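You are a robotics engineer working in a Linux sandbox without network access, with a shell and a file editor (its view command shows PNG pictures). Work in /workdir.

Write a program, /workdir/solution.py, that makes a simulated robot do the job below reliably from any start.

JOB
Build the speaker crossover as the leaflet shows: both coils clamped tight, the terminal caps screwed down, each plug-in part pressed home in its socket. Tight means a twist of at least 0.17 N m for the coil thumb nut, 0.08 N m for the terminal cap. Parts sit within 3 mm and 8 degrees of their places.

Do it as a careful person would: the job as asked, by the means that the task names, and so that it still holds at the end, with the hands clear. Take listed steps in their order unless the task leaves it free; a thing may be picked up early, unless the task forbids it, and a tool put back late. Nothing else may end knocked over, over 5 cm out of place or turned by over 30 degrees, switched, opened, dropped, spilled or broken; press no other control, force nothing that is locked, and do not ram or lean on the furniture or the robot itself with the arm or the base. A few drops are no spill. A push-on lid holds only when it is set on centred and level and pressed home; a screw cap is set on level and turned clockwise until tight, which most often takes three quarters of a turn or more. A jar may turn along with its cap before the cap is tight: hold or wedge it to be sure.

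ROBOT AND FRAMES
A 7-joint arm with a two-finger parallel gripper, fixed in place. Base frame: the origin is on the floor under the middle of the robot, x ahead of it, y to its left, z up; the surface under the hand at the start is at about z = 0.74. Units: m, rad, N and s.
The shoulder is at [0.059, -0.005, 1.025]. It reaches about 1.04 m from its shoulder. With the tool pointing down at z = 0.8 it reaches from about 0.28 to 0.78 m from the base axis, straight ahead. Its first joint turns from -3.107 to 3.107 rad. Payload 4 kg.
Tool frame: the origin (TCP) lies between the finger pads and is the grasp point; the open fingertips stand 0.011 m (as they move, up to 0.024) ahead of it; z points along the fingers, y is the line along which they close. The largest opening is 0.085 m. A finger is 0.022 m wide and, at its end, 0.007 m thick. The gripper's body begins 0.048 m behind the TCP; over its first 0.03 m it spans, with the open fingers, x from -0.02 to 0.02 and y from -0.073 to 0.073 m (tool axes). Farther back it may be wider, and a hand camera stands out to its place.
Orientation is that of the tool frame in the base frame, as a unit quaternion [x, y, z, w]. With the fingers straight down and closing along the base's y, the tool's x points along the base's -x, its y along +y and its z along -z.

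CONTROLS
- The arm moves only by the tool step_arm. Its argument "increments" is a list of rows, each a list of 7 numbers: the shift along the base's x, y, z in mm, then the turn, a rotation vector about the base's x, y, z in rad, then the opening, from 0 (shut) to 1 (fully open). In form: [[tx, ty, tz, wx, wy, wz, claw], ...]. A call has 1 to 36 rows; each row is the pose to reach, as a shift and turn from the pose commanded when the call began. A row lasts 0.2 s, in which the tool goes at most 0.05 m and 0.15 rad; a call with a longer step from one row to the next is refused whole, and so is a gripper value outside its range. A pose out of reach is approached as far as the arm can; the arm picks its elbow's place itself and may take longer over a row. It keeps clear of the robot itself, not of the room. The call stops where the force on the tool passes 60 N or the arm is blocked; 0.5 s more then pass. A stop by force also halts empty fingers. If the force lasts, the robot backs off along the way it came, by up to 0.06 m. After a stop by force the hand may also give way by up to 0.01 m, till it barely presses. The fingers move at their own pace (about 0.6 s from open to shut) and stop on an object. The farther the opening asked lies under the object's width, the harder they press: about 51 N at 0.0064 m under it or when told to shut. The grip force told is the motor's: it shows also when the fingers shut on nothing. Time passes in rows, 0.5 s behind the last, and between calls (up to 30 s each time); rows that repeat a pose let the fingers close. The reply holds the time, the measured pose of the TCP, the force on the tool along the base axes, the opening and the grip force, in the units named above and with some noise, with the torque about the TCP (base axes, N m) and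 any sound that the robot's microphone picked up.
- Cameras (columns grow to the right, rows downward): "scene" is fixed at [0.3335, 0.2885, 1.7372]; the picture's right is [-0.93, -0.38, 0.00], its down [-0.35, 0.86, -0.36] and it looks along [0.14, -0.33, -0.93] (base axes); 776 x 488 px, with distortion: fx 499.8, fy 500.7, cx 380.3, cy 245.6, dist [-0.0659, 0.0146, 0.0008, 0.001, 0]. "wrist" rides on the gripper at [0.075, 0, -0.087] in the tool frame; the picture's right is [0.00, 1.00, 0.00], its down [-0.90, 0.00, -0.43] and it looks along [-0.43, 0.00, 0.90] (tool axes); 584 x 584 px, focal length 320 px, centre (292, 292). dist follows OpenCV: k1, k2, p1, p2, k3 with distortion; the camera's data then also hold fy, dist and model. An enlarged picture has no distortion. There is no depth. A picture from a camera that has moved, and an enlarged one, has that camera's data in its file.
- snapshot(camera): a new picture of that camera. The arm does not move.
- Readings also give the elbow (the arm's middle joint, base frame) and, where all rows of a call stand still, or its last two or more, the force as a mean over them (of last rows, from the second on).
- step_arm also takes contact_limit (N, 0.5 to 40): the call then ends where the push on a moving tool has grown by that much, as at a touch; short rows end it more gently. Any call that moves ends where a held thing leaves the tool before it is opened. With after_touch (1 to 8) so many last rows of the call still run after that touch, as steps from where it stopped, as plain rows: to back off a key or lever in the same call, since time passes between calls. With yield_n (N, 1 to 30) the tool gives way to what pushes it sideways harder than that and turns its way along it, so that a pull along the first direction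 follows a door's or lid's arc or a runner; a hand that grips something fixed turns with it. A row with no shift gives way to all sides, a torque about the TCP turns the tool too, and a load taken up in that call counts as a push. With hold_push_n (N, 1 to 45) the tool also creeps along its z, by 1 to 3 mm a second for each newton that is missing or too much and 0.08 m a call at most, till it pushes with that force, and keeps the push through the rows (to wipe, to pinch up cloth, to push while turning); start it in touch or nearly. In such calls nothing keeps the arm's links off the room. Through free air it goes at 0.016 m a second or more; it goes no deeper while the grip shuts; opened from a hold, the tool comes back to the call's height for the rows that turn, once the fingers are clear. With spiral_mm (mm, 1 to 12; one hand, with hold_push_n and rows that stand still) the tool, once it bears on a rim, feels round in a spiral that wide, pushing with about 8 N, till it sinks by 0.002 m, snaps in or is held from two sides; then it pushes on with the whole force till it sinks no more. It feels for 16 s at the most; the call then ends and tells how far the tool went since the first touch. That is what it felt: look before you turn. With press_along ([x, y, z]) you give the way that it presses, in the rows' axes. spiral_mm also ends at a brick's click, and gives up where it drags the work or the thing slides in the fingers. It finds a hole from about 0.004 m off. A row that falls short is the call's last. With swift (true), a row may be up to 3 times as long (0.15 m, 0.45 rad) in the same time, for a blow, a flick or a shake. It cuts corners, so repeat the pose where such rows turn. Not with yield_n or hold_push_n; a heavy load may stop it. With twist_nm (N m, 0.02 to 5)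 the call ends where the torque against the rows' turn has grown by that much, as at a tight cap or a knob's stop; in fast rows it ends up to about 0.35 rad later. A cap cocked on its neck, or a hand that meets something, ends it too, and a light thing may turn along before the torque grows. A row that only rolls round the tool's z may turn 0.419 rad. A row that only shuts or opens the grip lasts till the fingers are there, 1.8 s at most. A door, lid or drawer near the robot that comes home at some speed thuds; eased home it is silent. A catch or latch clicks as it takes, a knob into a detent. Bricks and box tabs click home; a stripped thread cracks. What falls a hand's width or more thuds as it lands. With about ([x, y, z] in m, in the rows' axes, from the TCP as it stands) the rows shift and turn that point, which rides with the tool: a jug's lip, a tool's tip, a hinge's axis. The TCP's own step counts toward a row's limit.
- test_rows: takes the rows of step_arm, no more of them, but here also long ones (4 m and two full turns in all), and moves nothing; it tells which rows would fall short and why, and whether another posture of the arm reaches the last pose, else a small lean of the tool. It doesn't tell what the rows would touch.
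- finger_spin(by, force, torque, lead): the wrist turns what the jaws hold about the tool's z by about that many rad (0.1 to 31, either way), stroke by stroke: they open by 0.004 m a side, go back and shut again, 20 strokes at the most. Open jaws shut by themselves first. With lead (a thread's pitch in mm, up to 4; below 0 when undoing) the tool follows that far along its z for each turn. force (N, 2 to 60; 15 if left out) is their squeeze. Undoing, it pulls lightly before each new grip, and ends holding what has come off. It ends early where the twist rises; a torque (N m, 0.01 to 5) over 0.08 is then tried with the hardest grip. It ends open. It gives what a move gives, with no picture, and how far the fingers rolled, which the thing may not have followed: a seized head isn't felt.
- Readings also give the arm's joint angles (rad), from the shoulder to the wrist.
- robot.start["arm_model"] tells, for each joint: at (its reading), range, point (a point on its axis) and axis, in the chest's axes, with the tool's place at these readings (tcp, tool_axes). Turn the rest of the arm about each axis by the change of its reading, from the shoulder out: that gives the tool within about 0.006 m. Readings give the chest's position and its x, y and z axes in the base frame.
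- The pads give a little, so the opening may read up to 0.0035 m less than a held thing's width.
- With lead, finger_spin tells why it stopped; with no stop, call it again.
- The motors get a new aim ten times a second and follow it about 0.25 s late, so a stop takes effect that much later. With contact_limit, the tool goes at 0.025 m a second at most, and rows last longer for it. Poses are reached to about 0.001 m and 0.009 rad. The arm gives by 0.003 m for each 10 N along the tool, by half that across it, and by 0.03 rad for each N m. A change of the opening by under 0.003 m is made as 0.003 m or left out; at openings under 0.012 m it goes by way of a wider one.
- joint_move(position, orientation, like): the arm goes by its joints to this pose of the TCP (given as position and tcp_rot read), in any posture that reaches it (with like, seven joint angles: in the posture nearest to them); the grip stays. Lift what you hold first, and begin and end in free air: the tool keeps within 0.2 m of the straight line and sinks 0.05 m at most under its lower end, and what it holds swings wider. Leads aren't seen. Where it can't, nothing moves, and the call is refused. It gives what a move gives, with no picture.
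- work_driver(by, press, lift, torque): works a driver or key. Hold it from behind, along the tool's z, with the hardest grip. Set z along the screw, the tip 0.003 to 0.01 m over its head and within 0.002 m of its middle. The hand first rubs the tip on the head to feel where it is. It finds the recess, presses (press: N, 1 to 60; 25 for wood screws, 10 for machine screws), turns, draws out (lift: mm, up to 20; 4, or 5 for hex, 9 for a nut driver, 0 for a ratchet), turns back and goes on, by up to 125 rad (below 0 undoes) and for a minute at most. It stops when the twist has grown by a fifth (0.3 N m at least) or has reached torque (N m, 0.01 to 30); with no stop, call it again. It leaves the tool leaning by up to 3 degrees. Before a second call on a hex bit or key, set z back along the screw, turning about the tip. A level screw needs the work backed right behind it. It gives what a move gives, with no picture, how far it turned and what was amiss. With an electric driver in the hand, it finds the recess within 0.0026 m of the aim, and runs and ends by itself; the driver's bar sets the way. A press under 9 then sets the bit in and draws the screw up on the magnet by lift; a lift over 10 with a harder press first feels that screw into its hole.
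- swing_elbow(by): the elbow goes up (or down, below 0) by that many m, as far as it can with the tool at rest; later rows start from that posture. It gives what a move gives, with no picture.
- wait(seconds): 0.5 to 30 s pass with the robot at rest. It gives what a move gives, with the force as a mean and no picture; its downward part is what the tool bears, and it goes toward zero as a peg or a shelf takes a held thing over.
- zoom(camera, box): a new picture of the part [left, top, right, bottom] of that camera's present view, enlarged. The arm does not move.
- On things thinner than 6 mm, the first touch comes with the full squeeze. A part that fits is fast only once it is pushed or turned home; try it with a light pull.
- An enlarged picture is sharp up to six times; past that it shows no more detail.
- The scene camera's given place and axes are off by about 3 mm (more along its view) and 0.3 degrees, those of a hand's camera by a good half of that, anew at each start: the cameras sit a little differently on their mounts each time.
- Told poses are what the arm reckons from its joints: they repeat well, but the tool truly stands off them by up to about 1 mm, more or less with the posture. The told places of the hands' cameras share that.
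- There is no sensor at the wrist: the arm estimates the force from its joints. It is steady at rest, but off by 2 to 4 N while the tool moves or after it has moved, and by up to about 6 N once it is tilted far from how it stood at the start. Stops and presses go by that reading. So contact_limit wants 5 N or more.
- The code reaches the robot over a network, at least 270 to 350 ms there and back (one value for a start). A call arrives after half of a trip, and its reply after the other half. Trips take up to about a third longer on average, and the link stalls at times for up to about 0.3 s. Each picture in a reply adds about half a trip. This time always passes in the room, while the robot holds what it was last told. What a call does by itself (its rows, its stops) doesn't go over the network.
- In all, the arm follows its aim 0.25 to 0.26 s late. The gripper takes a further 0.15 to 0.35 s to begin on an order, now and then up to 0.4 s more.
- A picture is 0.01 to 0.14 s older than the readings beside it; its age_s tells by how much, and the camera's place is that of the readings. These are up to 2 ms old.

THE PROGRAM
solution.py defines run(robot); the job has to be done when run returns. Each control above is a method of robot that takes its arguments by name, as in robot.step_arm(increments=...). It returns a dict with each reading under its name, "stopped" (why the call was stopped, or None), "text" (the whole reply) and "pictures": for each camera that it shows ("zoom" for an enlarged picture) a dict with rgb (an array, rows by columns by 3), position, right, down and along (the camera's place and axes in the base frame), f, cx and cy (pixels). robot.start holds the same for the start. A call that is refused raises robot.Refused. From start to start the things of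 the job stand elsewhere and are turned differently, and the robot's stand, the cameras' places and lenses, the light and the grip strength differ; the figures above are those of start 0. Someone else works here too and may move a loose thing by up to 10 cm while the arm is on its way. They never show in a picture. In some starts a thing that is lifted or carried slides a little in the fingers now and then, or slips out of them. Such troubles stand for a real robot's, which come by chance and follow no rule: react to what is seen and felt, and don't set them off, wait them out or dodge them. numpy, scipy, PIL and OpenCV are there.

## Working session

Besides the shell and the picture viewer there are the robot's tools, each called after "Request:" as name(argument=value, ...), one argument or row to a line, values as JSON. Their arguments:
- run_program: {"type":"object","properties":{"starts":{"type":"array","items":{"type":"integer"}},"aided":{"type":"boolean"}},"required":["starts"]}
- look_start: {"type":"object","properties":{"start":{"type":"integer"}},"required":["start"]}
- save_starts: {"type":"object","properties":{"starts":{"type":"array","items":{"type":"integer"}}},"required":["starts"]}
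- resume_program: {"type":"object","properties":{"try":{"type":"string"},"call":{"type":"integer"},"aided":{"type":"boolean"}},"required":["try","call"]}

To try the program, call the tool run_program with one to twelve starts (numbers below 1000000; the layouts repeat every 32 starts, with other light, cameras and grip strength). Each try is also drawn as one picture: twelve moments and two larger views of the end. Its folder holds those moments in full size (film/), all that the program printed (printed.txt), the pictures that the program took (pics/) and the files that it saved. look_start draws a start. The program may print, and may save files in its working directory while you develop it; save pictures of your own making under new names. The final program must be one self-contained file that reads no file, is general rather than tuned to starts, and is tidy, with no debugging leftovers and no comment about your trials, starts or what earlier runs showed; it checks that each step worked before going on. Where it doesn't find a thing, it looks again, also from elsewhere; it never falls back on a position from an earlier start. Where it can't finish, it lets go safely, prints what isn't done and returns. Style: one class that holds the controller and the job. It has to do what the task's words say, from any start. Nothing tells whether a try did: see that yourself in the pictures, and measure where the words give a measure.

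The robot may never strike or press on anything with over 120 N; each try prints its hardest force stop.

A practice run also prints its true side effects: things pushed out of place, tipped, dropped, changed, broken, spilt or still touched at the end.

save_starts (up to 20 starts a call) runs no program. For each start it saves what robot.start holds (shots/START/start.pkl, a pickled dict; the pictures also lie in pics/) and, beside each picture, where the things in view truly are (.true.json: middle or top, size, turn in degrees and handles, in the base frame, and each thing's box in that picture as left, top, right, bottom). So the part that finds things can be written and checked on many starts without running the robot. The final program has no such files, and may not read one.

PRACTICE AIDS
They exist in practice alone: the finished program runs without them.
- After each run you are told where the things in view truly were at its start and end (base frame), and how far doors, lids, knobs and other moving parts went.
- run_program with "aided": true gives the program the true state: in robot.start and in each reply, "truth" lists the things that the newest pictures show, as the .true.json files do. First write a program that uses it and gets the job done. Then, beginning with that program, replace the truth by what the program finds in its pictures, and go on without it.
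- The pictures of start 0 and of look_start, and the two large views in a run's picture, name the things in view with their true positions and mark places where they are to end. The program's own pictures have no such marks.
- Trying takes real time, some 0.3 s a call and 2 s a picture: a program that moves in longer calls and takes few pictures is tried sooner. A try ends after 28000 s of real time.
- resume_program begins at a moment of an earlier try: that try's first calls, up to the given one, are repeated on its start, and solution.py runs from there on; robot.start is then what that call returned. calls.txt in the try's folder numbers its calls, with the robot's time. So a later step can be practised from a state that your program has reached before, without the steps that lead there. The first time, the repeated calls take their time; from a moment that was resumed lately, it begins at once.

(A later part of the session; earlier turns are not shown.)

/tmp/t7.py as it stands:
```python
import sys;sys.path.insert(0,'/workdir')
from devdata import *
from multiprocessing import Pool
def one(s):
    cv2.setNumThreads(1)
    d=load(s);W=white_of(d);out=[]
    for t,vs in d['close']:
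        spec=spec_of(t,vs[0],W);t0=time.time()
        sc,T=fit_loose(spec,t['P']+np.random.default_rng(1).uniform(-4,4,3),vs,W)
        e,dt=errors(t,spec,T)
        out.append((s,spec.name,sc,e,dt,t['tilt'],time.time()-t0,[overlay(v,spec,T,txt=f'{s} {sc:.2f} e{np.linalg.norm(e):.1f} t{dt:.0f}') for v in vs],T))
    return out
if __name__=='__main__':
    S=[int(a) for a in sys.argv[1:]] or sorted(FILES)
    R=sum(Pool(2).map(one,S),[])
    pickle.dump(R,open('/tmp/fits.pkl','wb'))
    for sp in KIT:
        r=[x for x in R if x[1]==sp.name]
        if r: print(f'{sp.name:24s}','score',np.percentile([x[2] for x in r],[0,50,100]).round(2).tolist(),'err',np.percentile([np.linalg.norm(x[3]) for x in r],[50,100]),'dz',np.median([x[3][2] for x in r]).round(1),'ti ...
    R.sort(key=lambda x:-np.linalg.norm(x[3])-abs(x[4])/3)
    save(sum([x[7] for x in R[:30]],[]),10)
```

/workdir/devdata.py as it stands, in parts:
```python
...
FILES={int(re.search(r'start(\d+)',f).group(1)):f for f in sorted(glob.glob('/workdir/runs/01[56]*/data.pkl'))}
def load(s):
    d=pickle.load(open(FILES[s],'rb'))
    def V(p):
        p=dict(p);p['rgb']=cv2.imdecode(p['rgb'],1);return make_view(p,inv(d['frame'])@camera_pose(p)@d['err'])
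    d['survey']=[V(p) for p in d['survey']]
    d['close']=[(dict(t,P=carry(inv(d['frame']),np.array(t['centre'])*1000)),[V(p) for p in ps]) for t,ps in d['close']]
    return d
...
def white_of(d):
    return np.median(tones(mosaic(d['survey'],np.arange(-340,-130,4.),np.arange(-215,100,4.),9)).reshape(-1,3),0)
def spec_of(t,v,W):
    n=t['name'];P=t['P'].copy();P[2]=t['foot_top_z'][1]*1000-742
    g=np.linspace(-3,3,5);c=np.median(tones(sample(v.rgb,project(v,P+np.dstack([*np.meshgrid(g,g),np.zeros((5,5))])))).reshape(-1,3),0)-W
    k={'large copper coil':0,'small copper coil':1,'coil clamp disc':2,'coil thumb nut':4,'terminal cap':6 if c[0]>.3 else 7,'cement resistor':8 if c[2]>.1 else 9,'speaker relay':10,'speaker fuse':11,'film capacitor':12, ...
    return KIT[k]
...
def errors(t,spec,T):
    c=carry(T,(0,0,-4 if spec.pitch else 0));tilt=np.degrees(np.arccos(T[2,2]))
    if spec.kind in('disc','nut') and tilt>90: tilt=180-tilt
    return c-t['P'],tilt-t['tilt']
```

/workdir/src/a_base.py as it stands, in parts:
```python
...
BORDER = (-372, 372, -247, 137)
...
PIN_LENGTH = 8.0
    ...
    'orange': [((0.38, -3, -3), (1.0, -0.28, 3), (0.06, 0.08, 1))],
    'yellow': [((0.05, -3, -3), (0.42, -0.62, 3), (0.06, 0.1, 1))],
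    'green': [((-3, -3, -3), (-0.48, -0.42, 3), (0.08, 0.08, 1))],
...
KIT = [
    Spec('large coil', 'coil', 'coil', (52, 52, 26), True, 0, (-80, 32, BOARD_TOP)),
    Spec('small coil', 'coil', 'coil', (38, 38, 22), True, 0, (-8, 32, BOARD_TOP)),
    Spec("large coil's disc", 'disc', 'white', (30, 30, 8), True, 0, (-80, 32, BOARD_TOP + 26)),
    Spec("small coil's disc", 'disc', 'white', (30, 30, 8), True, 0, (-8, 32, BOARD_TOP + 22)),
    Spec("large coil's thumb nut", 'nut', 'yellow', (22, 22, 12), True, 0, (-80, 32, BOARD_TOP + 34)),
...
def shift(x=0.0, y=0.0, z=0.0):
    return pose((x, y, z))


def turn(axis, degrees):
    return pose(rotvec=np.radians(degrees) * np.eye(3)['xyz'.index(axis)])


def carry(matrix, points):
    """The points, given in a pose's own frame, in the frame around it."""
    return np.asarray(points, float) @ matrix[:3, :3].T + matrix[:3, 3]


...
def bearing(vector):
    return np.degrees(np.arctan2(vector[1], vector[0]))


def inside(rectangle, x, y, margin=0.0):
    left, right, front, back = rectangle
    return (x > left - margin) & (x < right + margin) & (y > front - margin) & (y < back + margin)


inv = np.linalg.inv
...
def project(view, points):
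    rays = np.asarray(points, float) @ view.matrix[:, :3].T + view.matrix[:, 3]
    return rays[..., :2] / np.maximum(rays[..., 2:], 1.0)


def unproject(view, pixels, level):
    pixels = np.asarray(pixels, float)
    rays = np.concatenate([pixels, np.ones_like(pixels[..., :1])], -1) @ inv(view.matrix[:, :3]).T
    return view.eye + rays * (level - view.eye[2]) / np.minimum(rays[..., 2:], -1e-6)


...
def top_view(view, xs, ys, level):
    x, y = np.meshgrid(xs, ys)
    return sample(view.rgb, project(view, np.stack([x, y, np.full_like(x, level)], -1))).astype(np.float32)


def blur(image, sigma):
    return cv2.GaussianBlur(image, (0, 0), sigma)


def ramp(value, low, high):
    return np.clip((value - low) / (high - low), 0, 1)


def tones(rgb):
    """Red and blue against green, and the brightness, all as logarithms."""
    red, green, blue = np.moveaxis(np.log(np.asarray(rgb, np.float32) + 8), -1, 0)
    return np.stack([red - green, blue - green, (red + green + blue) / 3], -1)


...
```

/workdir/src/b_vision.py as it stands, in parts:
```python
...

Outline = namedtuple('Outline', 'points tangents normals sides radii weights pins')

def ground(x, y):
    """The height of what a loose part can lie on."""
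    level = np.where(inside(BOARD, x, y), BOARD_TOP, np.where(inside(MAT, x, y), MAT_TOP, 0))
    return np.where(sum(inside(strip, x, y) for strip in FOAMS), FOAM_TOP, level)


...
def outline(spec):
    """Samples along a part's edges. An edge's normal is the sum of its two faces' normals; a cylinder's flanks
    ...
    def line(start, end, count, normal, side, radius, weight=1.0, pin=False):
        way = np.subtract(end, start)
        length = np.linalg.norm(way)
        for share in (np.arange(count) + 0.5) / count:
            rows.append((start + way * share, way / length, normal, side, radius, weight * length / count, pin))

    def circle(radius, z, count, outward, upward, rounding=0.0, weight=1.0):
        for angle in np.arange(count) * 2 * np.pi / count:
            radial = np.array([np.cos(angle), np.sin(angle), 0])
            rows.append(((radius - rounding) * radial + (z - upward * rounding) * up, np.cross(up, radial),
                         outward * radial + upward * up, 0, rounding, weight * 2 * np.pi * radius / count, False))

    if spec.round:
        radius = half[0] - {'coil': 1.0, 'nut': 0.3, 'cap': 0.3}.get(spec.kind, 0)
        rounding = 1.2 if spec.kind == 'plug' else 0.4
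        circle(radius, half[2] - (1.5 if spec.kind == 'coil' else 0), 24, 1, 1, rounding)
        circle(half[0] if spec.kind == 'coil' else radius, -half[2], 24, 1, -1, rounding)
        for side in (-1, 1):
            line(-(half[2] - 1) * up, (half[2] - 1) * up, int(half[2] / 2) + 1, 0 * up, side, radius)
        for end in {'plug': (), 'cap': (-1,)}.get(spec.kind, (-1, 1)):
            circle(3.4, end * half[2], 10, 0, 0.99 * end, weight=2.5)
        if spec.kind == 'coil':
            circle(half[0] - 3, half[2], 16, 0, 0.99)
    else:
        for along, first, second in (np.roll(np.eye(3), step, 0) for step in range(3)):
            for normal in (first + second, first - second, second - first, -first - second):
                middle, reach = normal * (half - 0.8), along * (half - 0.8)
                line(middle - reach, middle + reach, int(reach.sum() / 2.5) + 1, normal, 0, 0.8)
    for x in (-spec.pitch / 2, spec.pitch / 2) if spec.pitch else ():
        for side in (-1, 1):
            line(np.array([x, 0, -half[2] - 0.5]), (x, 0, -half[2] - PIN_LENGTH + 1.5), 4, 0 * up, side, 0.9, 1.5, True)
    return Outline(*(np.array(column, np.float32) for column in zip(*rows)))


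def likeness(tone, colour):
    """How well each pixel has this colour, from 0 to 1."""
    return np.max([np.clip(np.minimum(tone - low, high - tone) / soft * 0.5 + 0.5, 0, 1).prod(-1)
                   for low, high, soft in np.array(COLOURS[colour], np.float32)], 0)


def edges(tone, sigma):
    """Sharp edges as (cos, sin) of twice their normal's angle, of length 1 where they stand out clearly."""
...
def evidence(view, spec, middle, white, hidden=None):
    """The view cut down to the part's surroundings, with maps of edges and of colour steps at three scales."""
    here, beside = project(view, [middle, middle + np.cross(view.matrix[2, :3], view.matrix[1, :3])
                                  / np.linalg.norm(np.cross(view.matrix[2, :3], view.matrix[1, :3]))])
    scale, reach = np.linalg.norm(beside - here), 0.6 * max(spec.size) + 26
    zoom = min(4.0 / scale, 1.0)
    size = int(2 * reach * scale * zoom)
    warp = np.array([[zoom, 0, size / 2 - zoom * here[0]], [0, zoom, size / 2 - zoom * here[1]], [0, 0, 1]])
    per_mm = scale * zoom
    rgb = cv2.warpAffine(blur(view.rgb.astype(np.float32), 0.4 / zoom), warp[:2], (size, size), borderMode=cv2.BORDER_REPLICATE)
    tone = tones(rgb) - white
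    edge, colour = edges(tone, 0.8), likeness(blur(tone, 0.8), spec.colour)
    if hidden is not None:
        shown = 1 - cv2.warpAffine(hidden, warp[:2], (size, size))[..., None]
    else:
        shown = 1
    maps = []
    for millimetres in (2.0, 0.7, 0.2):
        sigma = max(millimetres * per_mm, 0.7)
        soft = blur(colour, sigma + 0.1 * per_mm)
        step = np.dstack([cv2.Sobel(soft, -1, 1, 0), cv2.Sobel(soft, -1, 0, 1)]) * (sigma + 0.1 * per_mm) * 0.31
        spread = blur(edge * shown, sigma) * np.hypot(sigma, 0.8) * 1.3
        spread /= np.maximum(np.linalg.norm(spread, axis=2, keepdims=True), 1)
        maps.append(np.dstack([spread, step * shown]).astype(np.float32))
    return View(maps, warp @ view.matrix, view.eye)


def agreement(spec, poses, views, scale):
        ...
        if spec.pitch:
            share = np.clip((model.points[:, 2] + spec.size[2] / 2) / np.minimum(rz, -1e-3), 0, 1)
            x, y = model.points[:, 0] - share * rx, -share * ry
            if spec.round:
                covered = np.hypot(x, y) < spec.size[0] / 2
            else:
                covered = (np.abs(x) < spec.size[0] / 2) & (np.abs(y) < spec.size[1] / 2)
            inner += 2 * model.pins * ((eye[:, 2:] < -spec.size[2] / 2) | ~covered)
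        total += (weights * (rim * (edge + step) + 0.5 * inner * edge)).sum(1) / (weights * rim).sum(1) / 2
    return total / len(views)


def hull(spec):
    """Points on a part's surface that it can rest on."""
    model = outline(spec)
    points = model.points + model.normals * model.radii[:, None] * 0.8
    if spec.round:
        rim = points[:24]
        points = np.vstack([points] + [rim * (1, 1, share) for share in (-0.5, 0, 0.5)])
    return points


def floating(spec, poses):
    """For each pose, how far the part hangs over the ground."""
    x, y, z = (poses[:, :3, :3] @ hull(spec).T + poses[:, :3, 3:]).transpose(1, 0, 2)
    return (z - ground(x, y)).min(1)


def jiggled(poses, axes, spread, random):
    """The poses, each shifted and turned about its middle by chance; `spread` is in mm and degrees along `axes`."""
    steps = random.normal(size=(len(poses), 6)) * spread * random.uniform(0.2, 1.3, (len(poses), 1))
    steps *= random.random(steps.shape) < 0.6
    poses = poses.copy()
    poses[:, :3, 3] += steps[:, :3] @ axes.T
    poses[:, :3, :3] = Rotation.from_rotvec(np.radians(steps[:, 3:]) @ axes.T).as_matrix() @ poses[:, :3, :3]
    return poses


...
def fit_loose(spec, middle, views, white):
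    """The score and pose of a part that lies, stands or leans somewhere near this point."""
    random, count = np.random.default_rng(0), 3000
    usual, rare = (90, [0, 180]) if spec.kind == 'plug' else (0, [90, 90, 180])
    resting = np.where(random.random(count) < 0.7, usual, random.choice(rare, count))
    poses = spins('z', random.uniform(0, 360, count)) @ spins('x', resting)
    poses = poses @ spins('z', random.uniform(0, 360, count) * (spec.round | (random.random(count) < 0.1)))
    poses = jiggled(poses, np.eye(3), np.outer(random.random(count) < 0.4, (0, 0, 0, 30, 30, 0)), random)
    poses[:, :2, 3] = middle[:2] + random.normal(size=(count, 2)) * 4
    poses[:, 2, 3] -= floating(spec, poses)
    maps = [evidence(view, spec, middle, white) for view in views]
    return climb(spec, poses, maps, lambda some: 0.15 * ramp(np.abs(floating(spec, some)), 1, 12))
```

```bash
cd /workdir && python - <<'E'
s=open('src/b_vision.py').read()
s=s.replace("'points tangents normals sides radii weights pins'","'points tangents normals sides radii weights pins marks'")
s=s.replace("weight * length / count, pin))","weight * length / count, pin, pin))")
s=s.replace("""0, rounding, weight * 2 * np.pi * radius / count, False))""","""0, rounding, weight * 2 * np.pi * radius / count,
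                         False, not outward))""")
s=s.replace("""        radius = half[0] - {'coil': 1.0, 'nut': 0.3, 'cap': 0.3}.get(spec.kind, 0)
        rounding = 1.2 if spec.kind == 'plug' else 0.4
        circle(radius, half[2] - (1.5 if spec.kind == 'coil' else 0), 24, 1, 1, rounding)
        circle(half[0] if spec.kind == 'coil' else radius, -half[2], 24, 1, -1, rounding)
""","""        radius = half[0] - {'coil': 0.6, 'nut': 0.3, 'cap': 0.2}.get(spec.kind, 0.1)
        rounding = 1.2 if spec.kind == 'plug' else 0.7
        circle(radius, half[2] - (2 if spec.kind == 'coil' else 0), 24, 1, 1, rounding)
        circle(half[0] if spec.kind == 'coil' else radius, -half[2], 24, 1, -1, rounding)
""")
s=s.replace("circle(half[0] - 3, half[2], 16, 0, 0.99)","circle(half[0] - 2, half[2], 16, 0, 0.99)")
s=s.replace("half - 0.8","half - 1").replace("normal, 0, 0.8)","normal, 0, 1)").replace("side, 0.9, 1.5, True","side, 0.75, 1.5, True")
s=s.replace("0.5 * inner * edge)","0.5 * inner * (edge - 0.15 * model.marks))")
s=s.replace("for millimetres in (2.0, 0.7, 0.2):","for millimetres in (2.0, 0.7, 0.4 if spec.kind in ('nut', 'cap') else 0.25):")
s+='''

# ---------------------------------------------------------------- searching the table

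def spot_parts(view, specs, white):
    """For each spec, the places in this view where a closed outline of its size holds its colour: (score, x, y)."""
    corners = unproject(view, [(0, 0), (0, 584), (584, 0), (584, 584)], 16)[:, :2]
    low, high = np.maximum(corners.min(0), (-470, -275)), np.minimum(corners.max(0), (470, 330))
    xs, ys = np.arange(low[0], high[0]), np.arange(low[1], high[1])
    if min(len(xs), len(ys)) < 30:
        return [[] for _ in specs]
    rgb = top_view(view._replace(rgb=blur(view.rgb, 0.7)), xs, ys, 16)
    valid = cv2.erode((rgb.sum(2) > 0).astype(np.float32), np.ones((7, 7)))
    tone = tones(rgb) - white
    edge = edges(tone, 0.8) * valid[..., None]
    angles = np.arange(16) * np.pi / 8
    facing = [ramp(blur(edge @ np.float32([np.cos(2 * angle), np.sin(2 * angle)]), 0.8), 0, 0.15) for angle in angles[:8]]

    def disc(radius):
        kernel = cv2.circle(np.zeros((81, 81), np.float32), (40, 40), int(radius), 1, -1)
        return kernel / kernel.sum()

    found = []
    for spec in specs:
        inner, outer = min(spec.size[0], max(spec.size[1:])) / 2, np.linalg.norm(spec.size) / 2
        closed = 0
        for angle, strength in zip(angles, facing * 2):
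            ends = [(40 + round(radius * np.cos(angle)), 40 + round(radius * np.sin(angle))) for radius in (inner - 3, outer + 1)]
            closed = closed + cv2.dilate(strength, cv2.line(np.zeros((81, 81), np.uint8), *ends, 1)) / len(angles)
        colour = likeness(blur(tone, 0.8), spec.colour) * valid
        within, core = cv2.filter2D(colour, -1, disc(inner - 1)), disc(outer + 3) > 0
        ring = (disc(min(outer + 8, 40)) > 0) & ~core
        beyond = cv2.filter2D(colour, -1, (ring / max(ring.sum(), 1)).astype(np.float32))
        score = blur((closed ** 2 * (0.15 + within) * (1 - 0.7 * beyond)).astype(np.float32), 1.5)
        peaks = np.argwhere((score == cv2.dilate(score, np.ones((21, 21)))) & (score > 0.15))
        found.append([(score[row, column], xs[column], ys[row]) for row, column in peaks])
    return found


def find_leaflet(views, white):
    """The pose of the middle of the leaflet's front edge, by where the white paper meets the table."""
    xs, ys = np.arange(-480.0, 480, 2), np.arange(60.0, 400, 2)
    paper, count = 0, 0
    for view in views:
        rgb = top_view(view, xs, ys, 0)
        valid = rgb.sum(2) > 0
        red, blue, light = np.moveaxis(tones(rgb) - white, -1, 0)
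        paper, count = paper + valid * (red - blue < 0.35) * ramp(light, -0.35, -0.1) * (red > -0.1), count + valid
    paper = np.where(count > 0, paper / np.maximum(count, 1), 0.3).astype(np.float32)
    paper[inside(BORDER, *np.meshgrid(xs, ys))] = 0
    template = np.zeros((17, 231), np.float32)
    template[:8, 10:-10], template[8:], template[8:, 10:-10] = -1, -1, 1
    options = []
    for yaw in np.arange(-25, 25.1, 1):
        warp = cv2.getRotationMatrix2D((len(xs) / 2, len(ys) / 3), yaw, 1)
        response = cv2.filter2D(cv2.warpAffine(paper, warp, paper.shape[::-1]), -1, template, borderType=cv2.BORDER_CONSTANT)
        _, best, _, pixel = cv2.minMaxLoc(response)
        column, row = cv2.invertAffineTransform(warp) @ (*pixel, 1)
        options.append((best / (9 * 211), xs[0] + 2 * column, ys[0] + 2 * row - 1, yaw))
    score, x, y, yaw = max(options)
    return score, shift(x, y) @ turn('z', yaw)
'''
open('src/b_vision.py','w').write(s)
E
OMP_NUM_THREADS=1 OPENBLAS_NUM_THREADS=1 python /tmp/t7.py; cat > /tmp/t10.py <<'E'
import sys;sys.path.insert(0,'/workdir')
from devdata import *
from multiprocessing import Pool
K=[KIT[k] for k in (0,1,2,4,6,7,8,9,10,11,12,13,14)]
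def one(s):
    cv2.setNumThreads(1)
    d=load(s);W=white_of(d);t0=time.time()
    F=[spot_parts(v,K,W) for v in d['survey']];t1=time.time()
    sc,L=find_leaflet(d['survey'],W)
    T=[(spec_of(t,vs[0],W),t['P']) for t,vs in d['close']];o=[]
    for i,sp in enumerate(K):
        c=sorted(sum([f[i] for f in F],[]),reverse=True);keep=[]
        for a in c:
            x,y,_=carry(inv(L),(a[1],a[2],0))
            if abs(x)<215 and y>0: continue
            if all(np.hypot(a[1]-b[1],a[2]-b[2])>14 for b in keep): keep.append(a)
        lab=[min([(np.hypot(*(P[:2]-a[1:])),q.name) for q,P in T]) for a in keep]
        rk=[j for j,l in enumerate(lab) if l[0]<13 and l[1]==sp.name]
        n=sum(q.name==sp.name for q,P in T)
        if rk[:n]!=list(range(n)) or keep[rk[n-1]][0]<.45 : o.append(f"{sp.name}:{rk} "+','.join(f"{a[0]:.2f}{l[1][:9] if l[0]<13 else (int(a[1]),int(a[2]))}" for a,l in list(zip(keep,lab))[:min(max(rk+[2])+1,4)]))
    return s,round(t1-t0,1),round(sc,2),L[:2,3],round(bearing(L[:3,0])),' | '.join(o)
if __name__=='__main__':
    for r in Pool(2).map(one,sorted(FILES)): print(*r)
E
OMP_NUM_THREADS=1 OPENBLAS_NUM_THREADS=1 python /tmp/t10.py
```

```text
large coil               score [0.4, 0.5, 0.55] err [1.  2.1] dz 0.3 tilt [2.2 2.4] time 0.5
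small coil               score [0.45, 0.51, 0.55] err [1.1 2.1] dz -0.1 tilt [3.1 6.2] time 0.4
large coil's disc        score [0.68, 0.8, 0.89] err [0.7 1.3] dz 0.1 tilt [0.5 2.3] time 0.3
large coil's thumb nut   score [0.49, 0.59, 0.62] err [0.6 1.9] dz 0.0 tilt [1.3 5.7] time 0.3
red terminal cap         score [0.49, 0.54, 0.63] err [0.7 1.4] dz 0.3 tilt [0.7 1.8] time 0.3
black terminal cap       score [0.35, 0.39, 0.59] err [0.6 1.1] dz -0.0 tilt [2.2 3.2] time 0.3
white resistor           score [0.41, 0.69, 0.77] err [0.9 9.2] dz 0.7 tilt [  0.3 178.2] time 0.3
grey resistor            score [0.36, 0.46, 0.58] err [1.1 1.6] dz 0.6 tilt [0.4 2.5] time 0.3
relay                    score [0.63, 0.66, 0.75] err [0.9 1.6] dz 0.6 tilt [0.6 3.2] time 0.3
fuse                     score [0.61, 0.67, 0.69] err [0.6 1. ] dz 0.0 tilt [0.8 3.9] time 0.3
film capacitor           score [0.57, 0.71, 0.78] err [0.7 1.6] dz 0.3 tilt [0.5 4.2] time 0.3
midrange capacitor       score [0.38, 0.44, 0.52] err [0.9 1.6] dz 0.1 tilt [1.7 5.3] time 0.4
bass capacitor           score [0.41, 0.52, 0.6] err [0.9 1.4] dz -0.2 tilt [0.7 3.1] time 0.4
Still running in the background as job /tmp/bash_jobs.1000/7b354df961f8 (pid 2935).lib:474: RuntimeWarning: overflow encountered in square
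lib:474: RuntimeWarning: overflow encountered in square
```

View /workdir/pics/a.png

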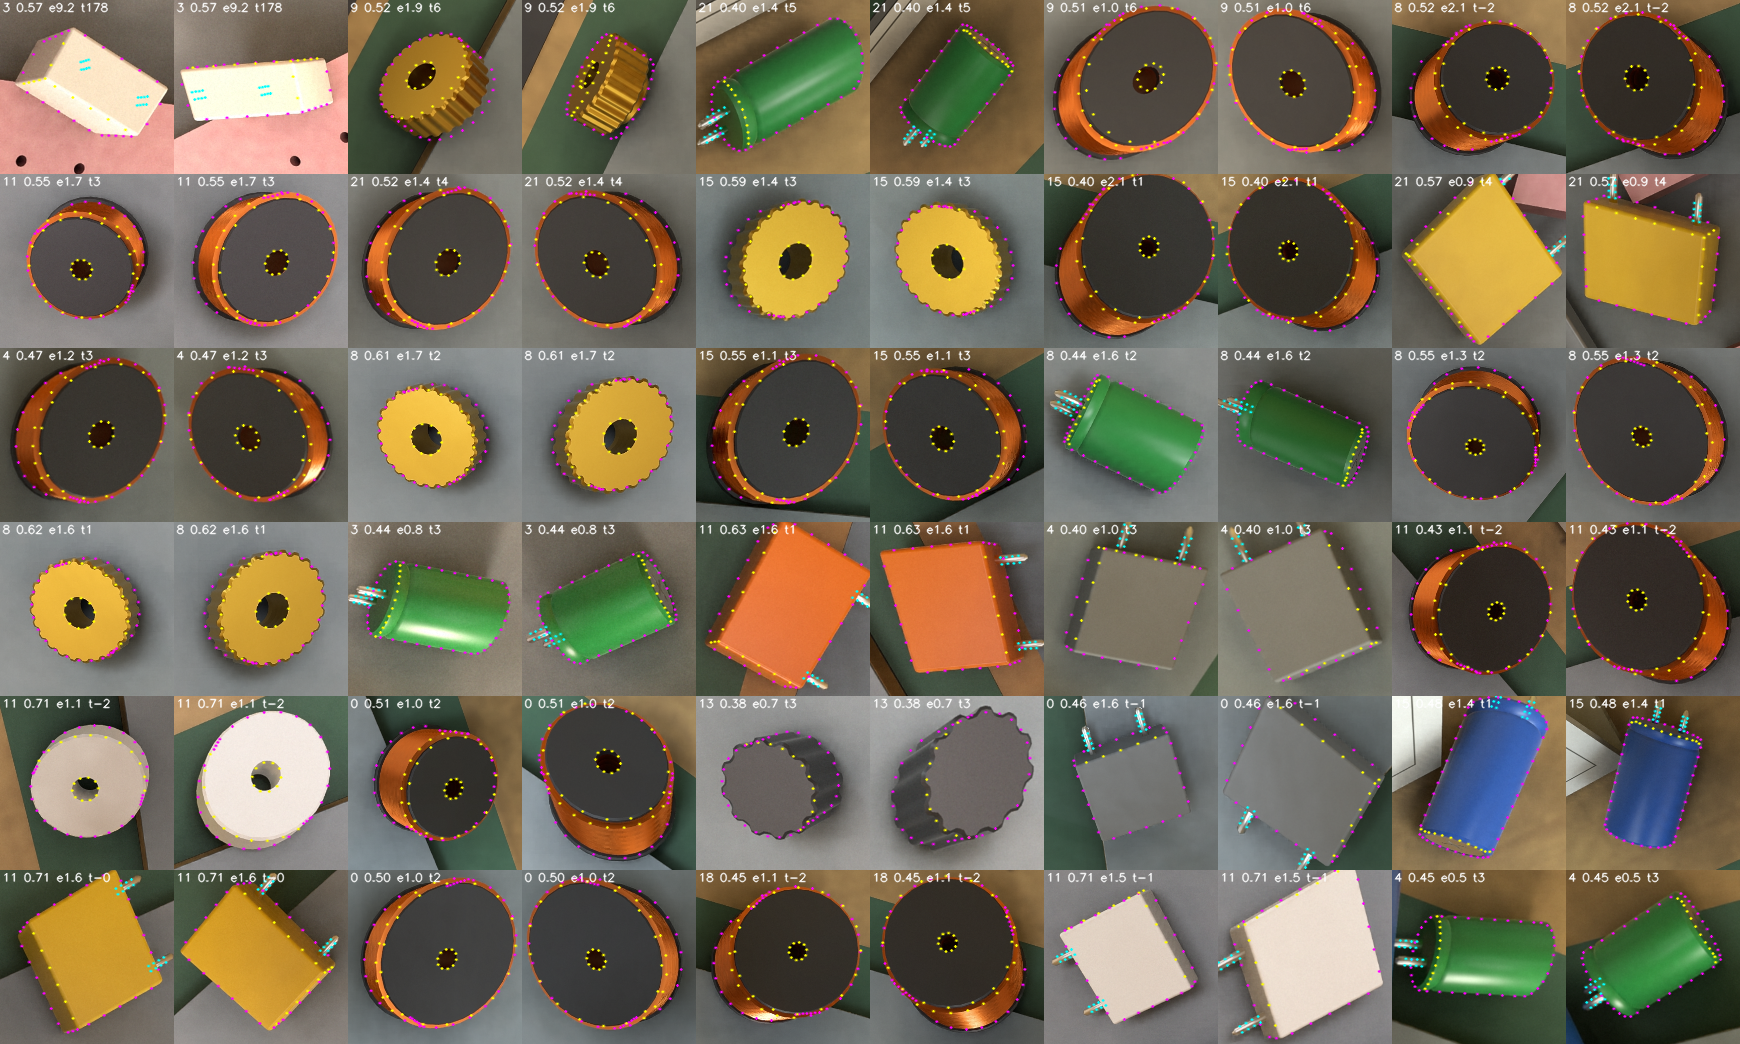

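```bash
cd /workdir && kill -- -$(cat /tmp/bash_jobs.1000/7b354df961f8/pid); python - <<'E'
s=open('src/b_vision.py').read()
a=s.index("    edge = edges(tone, 0.8) * valid[..., None]");b=s.index("def find_leaflet")
s=s[:a]+'''    edge = edges(tone, 0.8) * valid[..., None]
    angles = np.arange(16) * np.pi / 8
    facing = [ramp(blur(edge @ np.float32([np.cos(2 * angle), np.sin(2 * angle)]), 0.8), 0, 0.15) for angle in angles[:8]]
    facing = [np.pad(cv2.dilate(strength, np.ones((2, 2))), 45) for strength in facing] * 2
    tone, valid = blur(tone, 0.8)[::2, ::2], valid[::2, ::2]

    def outlined(angle, strength, radius):
        row, column = 45 + round(radius * np.sin(angle)), 45 + round(radius * np.cos(angle))
        return strength[row:row + len(ys):2, column:column + len(xs):2]

    def mean_between(image, inner, outer):
        radii = np.hypot(*np.mgrid[-48:49:2, -48:49:2])
        kernel = ((radii >= inner) & (radii <= outer)).astype(np.float32)
        return cv2.filter2D(image, -1, kernel / kernel.sum())

    found = []
    for spec in specs:
        inner, outer = min(spec.size[0], max(spec.size[1:])) / 2, np.linalg.norm(spec.size) / 2
        closed = np.mean([np.max([outlined(angle, strength, radius) for radius in np.arange(inner - 3, outer + 1, 2)], 0)
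                          for angle, strength in zip(angles, facing)], 0)
        colour = likeness(tone, spec.colour) * valid
        within, beyond = mean_between(colour, 0, inner - 1), mean_between(colour, inner + 5, outer + 6)
        score = blur(closed ** 2 * (0.15 + within) * (1 - 0.7 * beyond), 0.8)
        peaks = np.argwhere((score == cv2.dilate(score, np.ones((11, 11)))) & (score > 0.15))
        found.append([(score[row, column], xs[2 * column], ys[2 * row]) for row, column in peaks])
    return found


'''+s[b:]
a=s.index("def hull(spec)");b=s.index("def jiggled")
s=s[:a]+'''@cache
def hull(spec):
    """Points on a part's body, and its pins' tips."""
    model = outline(spec)
    body = (model.points + model.normals * model.radii[:, None] * 0.8)[model.pins == 0]
    if spec.round:
        body = np.vstack([body] + [body[:24] * (1, 1, share) for share in (-0.5, 0, 0.5)])
    foot = -spec.size[2] / 2 - (PIN_LENGTH if spec.pitch else 0)
    return body, np.array([(-spec.pitch / 2, 0, foot), (spec.pitch / 2, 0, foot)])


def floating(spec, poses):
    """For each pose, how far the part hangs over the ground; pins may stick in it."""
    gaps = []
    for points in hull(spec):
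        x, y, z = (poses[:, :3, :3] @ points.T + poses[:, :3, 3:]).transpose(1, 0, 2)
        gaps.append((z - ground(x, y)).min(1))
    return np.minimum(gaps[0], np.maximum(gaps[1], 0))


'''+s[b:]
s=s.replace("""    poses[:, 2, 3] -= floating(spec, poses)
""","""    poses[:, 2, 3] = -50
    poses[:, 2, 3] -= floating(spec, poses) - random.uniform(0, 10, count) * (random.random(count) < 0.15)
""")
s=s.replace("""            circle(half[0] - 2, half[2], 16, 0, 0.99)
""","""            circle(half[0] - 2, half[2], 16, 0, 0.99)
            circle(radius, 2 - half[2], 24, 0.99, 0)
""").replace("False, not outward))","False, not outward * upward))")
open('src/b_vision.py','w').write(s)
E
export OMP_NUM_THREADS=1 OPENBLAS_NUM_THREADS=1; timeout 200 python /tmp/t7.py | head -8; timeout 300 python /tmp/t10.py
```

```text
large coil               score [0.42, 0.5, 0.55] err [0.9 2. ] dz 0.5 tilt [2.1 2.8] time 0.5
small coil               score [0.43, 0.52, 0.54] err [1.  2.1] dz 0.5 tilt [2.3 5.3] time 0.5
large coil's disc        score [0.68, 0.8, 0.89] err [0.7 1.2] dz 0.2 tilt [0.5 2.3] time 0.3
large coil's thumb nut   score [0.49, 0.59, 0.62] err [0.6 1.9] dz 0.0 tilt [1.3 8.2] time 0.3
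red terminal cap         score [0.49, 0.54, 0.63] err [0.7 1.3] dz 0.3 tilt [0.6 1.9] time 0.3
black terminal cap       score [0.35, 0.39, 0.59] err [0.6 1.2] dz -0.0 tilt [2.3 3.1] time 0.3
white resistor           score [0.41, 0.69, 0.76] err [1.  1.9] dz 0.7 tilt [0.2 1.3] time 0.3
grey resistor            score [0.36, 0.46, 0.58] err [1.1 1.5] dz 0.6 tilt [0.3 2.5] time 0.3multiprocessing.pool.RemoteTraceback: 
"""
Traceback (most recent call last):
  File "/tmp/t10.py", line 20, in one
    if rk[:n]!=list(range(n)) or keep[rk[n-1]][0]<.45 : o.append(f"{sp.name}:{rk} "+','.join(f"{a[0]:.2f}{l[1][:9] if l[0]<13 else (int(a[1]),int(a[2]))}" for a,l in list(zip(keep,lab))[:min(max(rk+[2])+1,4)]))
                                      ~~^^^^^
IndexError: list index out of range
"""

The above exception was the direct cause of the following exception:

Traceback (most recent call last):
  File "/tmp/t10.py", line 23, in <module>
    for r in Pool(2).map(one,sorted(FILES)): print(*r)
             ~~~~~~~~~~~^^^^^^^^^^^^^^^^^^^
IndexError: list index out of range
```

```bash
cd /workdir && sed -i 's/if rk\[:n\]!=list(range(n)) or keep/if n==0 or rk[:n]!=list(range(n)) or keep/; s/{sp.name}:{rk} /{sp.name}:{n}{rk} /' /tmp/t10.py; export OMP_NUM_THREADS=1 OPENBLAS_NUM_THREADS=1; timeout 300 python /tmp/t10.py
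```

```text
0 2.2 0.76 [ 12.5 182.4] -3 large coil's disc:2[0, 2] 1.00large coi,0.97white res,0.86large coi | black terminal cap:1[1] 1.06(-41, -33),1.03black ter,0.75small coi | fuse:1[1] 0.96red termi,0.91fuse,0.75(50, 44)
3 1.9 0.79 [-52.8 186.3] 3 black terminal cap:1[1] 0.87(-41, -39),0.80black ter,0.75small coi | white resistor:2[2, 3] 1.01large coi,0.84large coi,0.66white res,0.54white res | grey resistor:0[] 0.42white res,0.37(-48, -40),0.36(-94, -42) | fuse:1[1] 1.02red termi,0.98fuse,0.71(51, 39)
4 2.2 0.83 [-61.2 198.7] -7 large coil's disc:2[0, 2] 0.83large coi,0.79white res,0.79large coi | white resistor:1[1] 0.84large coi,0.84white res,0.83large coi | fuse:1[1] 1.06red termi,1.01fuse,0.74(50, 43)
7 1.5 0.77 [-95.5 190.4] 4 large coil's disc:2[0, 2] 0.94large coi,0.80white res,0.73large coi | white resistor:1[1] 1.03large coi,0.93white res,0.78large coi | fuse:1[1] 0.96red termi,0.80fuse,0.75(50, 44)
8 1.6 0.77 [-22.9 194.2] -3 white resistor:1[2] 0.98large coi,0.89large coi,0.89white res | fuse:1[1] 1.03red termi,0.92fuse,0.73(48, 45) | film capacitor:1[1] 0.99large coi,0.94film capa,0.86large coi
9 1.5 0.77 [-90. 179.] 0 large coil's disc:2[1, 2] 0.88white res,0.87large coi,0.86large coi | black terminal cap:1[1] 0.84(-42, -38),0.80black ter,0.60(47, -47)
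11 1.5 0.71 [-72.3 180.5] 2 small coil:1[1] 0.88large coi,0.87small coi,0.76(-87, -35) | black terminal cap:1[8] 1.06(-41, -35),0.67(-87, -29),0.65small coi,0.63(57, -15) | white resistor:1[2] 1.05large coi,0.99large coi,0.93white res
13 1.6 0.78 [-21.  192.3] 8 large coil's thumb nut:2[0, 7] 1.04large coi,0.69film capa,0.35(-17, 37),0.35(0, 41) | black terminal cap:1[1] 0.79(-42, -38),0.70black ter,0.64(98, 43) | white resistor:1[2] 1.01large coi,0.93large coi,0.79white res | fuse:1[1] 1.00red termi,0.96fuse,0.75(50, 43)
15 1.5 0.79 [ -2.6 188.9] 2 large coil's disc:2[0, 2] 0.96large coi,0.90white res,0.88large coi | black terminal cap:1[2] 0.78(-50, -38),0.72small coi,0.70black ter | fuse:1[1] 0.98red termi,0.92fuse,0.74(49, 45) | film capacitor:1[1] 0.99large coi,0.98film capa,0.89large coi
18 1.5 0.79 [  6.  173.2] 2 black terminal cap:1[2] 0.87(-48, -38),0.76small coi,0.69black ter | white resistor:1[1] 0.94large coi,0.85white res,0.85large coi
21 1.5 0.77 [ 10.4 194.8] -1 large coil's disc:2[0, 2] 0.89large coi,0.86white res,0.74large coi | black terminal cap:1[1] 0.79(-42, -38),0.68black ter,0.60(46, -49)
```

```bash
cd /workdir && python - <<'E'
s=open('src/a_base.py').read()
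s=s.replace("""    'yellow': [((0.05, -3, -3), (0.42, -0.62, 3), (0.06, 0.1, 1))],""","""    'yellow': [((0.05, -3, -3), (0.42, -0.62, 3), (0.06, 0.1, 1)), ((-0.12, -3, 0.1), (0.25, -0.24, 3), (0.05, 0.06, 0.1))],""")
open('src/a_base.py','w').write(s)
E
cat > /tmp/t11.py <<'E'
import sys;sys.path.insert(0,'/workdir')
from devdata import *
from multiprocessing import Pool
K=[KIT[k] for k in (0,1,2,4,6,7,8,9,10,11,12,13,14)]
def one(s):
    cv2.setNumThreads(1)
    d=load(s);W=white_of(d)
    F=[spot_parts(v,K,W) for v in d['survey']]
    sc,L=find_leaflet(d['survey'],W)
    T=[(spec_of(t,vs[0],W),t['P'],t,vs) for t,vs in d['close']];o=[]
    for i,sp in enumerate(K):
        c=sorted(sum([f[i] for f in F],[]),reverse=True);keep=[]
        for a in c:
            x,y,_=carry(inv(L),(a[1],a[2],0))
            if abs(x)<215 and y>0: continue
            if all(np.hypot(a[1]-b[1],a[2]-b[2])>14 for b in keep): keep.append(a)
        for j,a in enumerate(keep[:10]):
            if a[0]<.3 : break
            P=np.array([a[1],a[2],16]);dist,q,t,cv=min([(np.hypot(*(p[:2]-a[1:])),q.name,t,vs) for q,p,t,vs in T],key=lambda x:x[0])
            vs=[v for v in d['survey'] if np.abs(project(v,P)-292).max()<292-max(sp.size)*1.2]
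            vs=sorted(vs,key=lambda v:np.linalg.norm(v.eye-P))[:3]
            if not vs: continue
            f,Tp=fit_loose(sp,P,vs,W)
            f2=fit_loose(sp,P,cv,W)[0] if dist<13 else np.nan
            o.append((s,sp.name,j,a[0],len(vs),f,q if dist<13 else str((int(a[1]),int(a[2]))),errors(t,sp,Tp),f2,Tp))
    return o
if __name__=='__main__':
    R=sum(Pool(2).map(one,sorted(FILES)),[]);pickle.dump(R,open('/tmp/sv.pkl','wb'))
    for sp in K:
        tr=[r for r in R if r[1]==sp.name==r[6]];fa=sorted([r for r in R if r[1]==sp.name!=r[6]],key=lambda r:-r[5])
        print(f'{sp.name[-16:]:16s}',len(tr),'true',np.percentile([r[5] for r in tr],[0,15,50]).round(2).tolist(),'err',np.percentile([np.linalg.norm(r[7][0]) for r in tr],[50,90,100]),'views',min(r[4] for r in tr),'false',[(r[0],round(float(r[5]),2),r[6][-11:]) for r in fa[:4]],'closefalse',np.nanmax([0]+[r[8] for r in fa]).round(2))
E
export OMP_NUM_THREADS=1 OPENBLAS_NUM_THREADS=1; timeout 550 python /tmp/t11.py
```

```text
large coil       11 true [0.4, 0.42, 0.46] err [2.1 2.3 4.1] views 1 false [(7, 0.45, '(-404, 186)'), (8, 0.45, '(-406, 187)'), (7, 0.43, '-400, -227)'), (21, 0.42, '(-404, 184)')] closefalse 0.34
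small coil       11 true [0.38, 0.41, 0.5] err [1.7 3.8 8.9] views 1 false [(11, 0.42, '-400, -225)'), (15, 0.41, '(-398, 190)'), (13, 0.4, '-397, -231)'), (13, 0.4, '(-396, 188)')] closefalse 0.22
arge coil's disc 22 true [0.53, 0.67, 0.76] err [1.2 2.1 3.3] views 1 false [(7, 0.34, '(199, -145)'), (3, 0.33, 'te resistor'), (9, 0.31, 'te resistor'), (18, 0.27, 'te resistor')] closefalse 0.29
coil's thumb nut 22 true [0.41, 0.5, 0.58] err [1.  2.1 2.7] views 1 false [(11, 0.38, 'm capacitor'), (7, 0.36, 'm capacitor'), (0, 0.32, 'm capacitor'), (18, 0.28, 'm capacitor')] closefalse 0.48
red terminal cap 11 true [0.42, 0.46, 0.5] err [1.4 1.9 2.4] views 1 false [(7, 0.42, '(51, 40)'), (8, 0.41, '(50, 43)'), (15, 0.4, '(50, 40)'), (18, 0.4, '(50, 41)')] closefalse 0.42
ack terminal cap 11 true [0.31, 0.33, 0.36] err [1.6 2.3 2.9] views 1 false [(0, 0.46, '(-41, -33)'), (11, 0.37, '(-41, -35)'), (8, 0.34, '(-49, -38)'), (7, 0.33, '(-41, -38)')] closefalse 0.24
white resistor   12 true [0.45, 0.51, 0.66] err [2.  3.6 5.2] views 1 false [(13, 0.55, 'ey resistor'), (8, 0.51, 'ey resistor'), (18, 0.44, 'ey resistor'), (9, 0.44, 'ey resistor')] closefalse 0.53
grey resistor    10 true [0.42, 0.47, 0.49] err [1.4 2.  2. ] views 1 false [(4, 0.46, '(315, 99)'), (0, 0.44, '(50, -57)'), (3, 0.41, 'te resistor'), (11, 0.4, '(49, -55)')] closefalse 0.33
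relay            11 true [0.4, 0.45, 0.58] err [1.4 3.  3.3] views 1 false [(15, 0.24, '(-115, 134)'), (0, 0.19, '(-150, 113)'), (11, 0.18, 'small coil'), (18, 0.18, 'small coil')] closefalse 0.2
fuse             11 true [0.43, 0.5, 0.53] err [1.1 1.6 1.7] views 1 false [(13, 0.39, 'erminal cap'), (18, 0.37, 'erminal cap'), (11, 0.35, 'erminal cap'), (21, 0.24, 'erminal cap')] closefalse 0.37
film capacitor   11 true [0.44, 0.48, 0.53] err [1.6 3.  3.2] views 1 false [(8, 0.33, 's thumb nut'), (7, 0.29, 's thumb nut'), (11, 0.27, 's thumb nut'), (13, 0.24, 's thumb nut')] closefalse 0.25
drange capacitor 11 true [0.26, 0.32, 0.37] err [1.2 1.8 1.8] views 1 false [(18, 0.11, '(-2, 43)'), (4, 0.08, '(0, 39)'), (3, 0.08, '(1, 41)'), (4, 0.06, '(70, 67)')] closefalse 0.0
bass capacitor   12 true [0.39, 0.45, 0.48] err [1.6 6.2 6.6] views 1 false [(3, 0.15, '(-420, 71)')] closefalse 0.0
```

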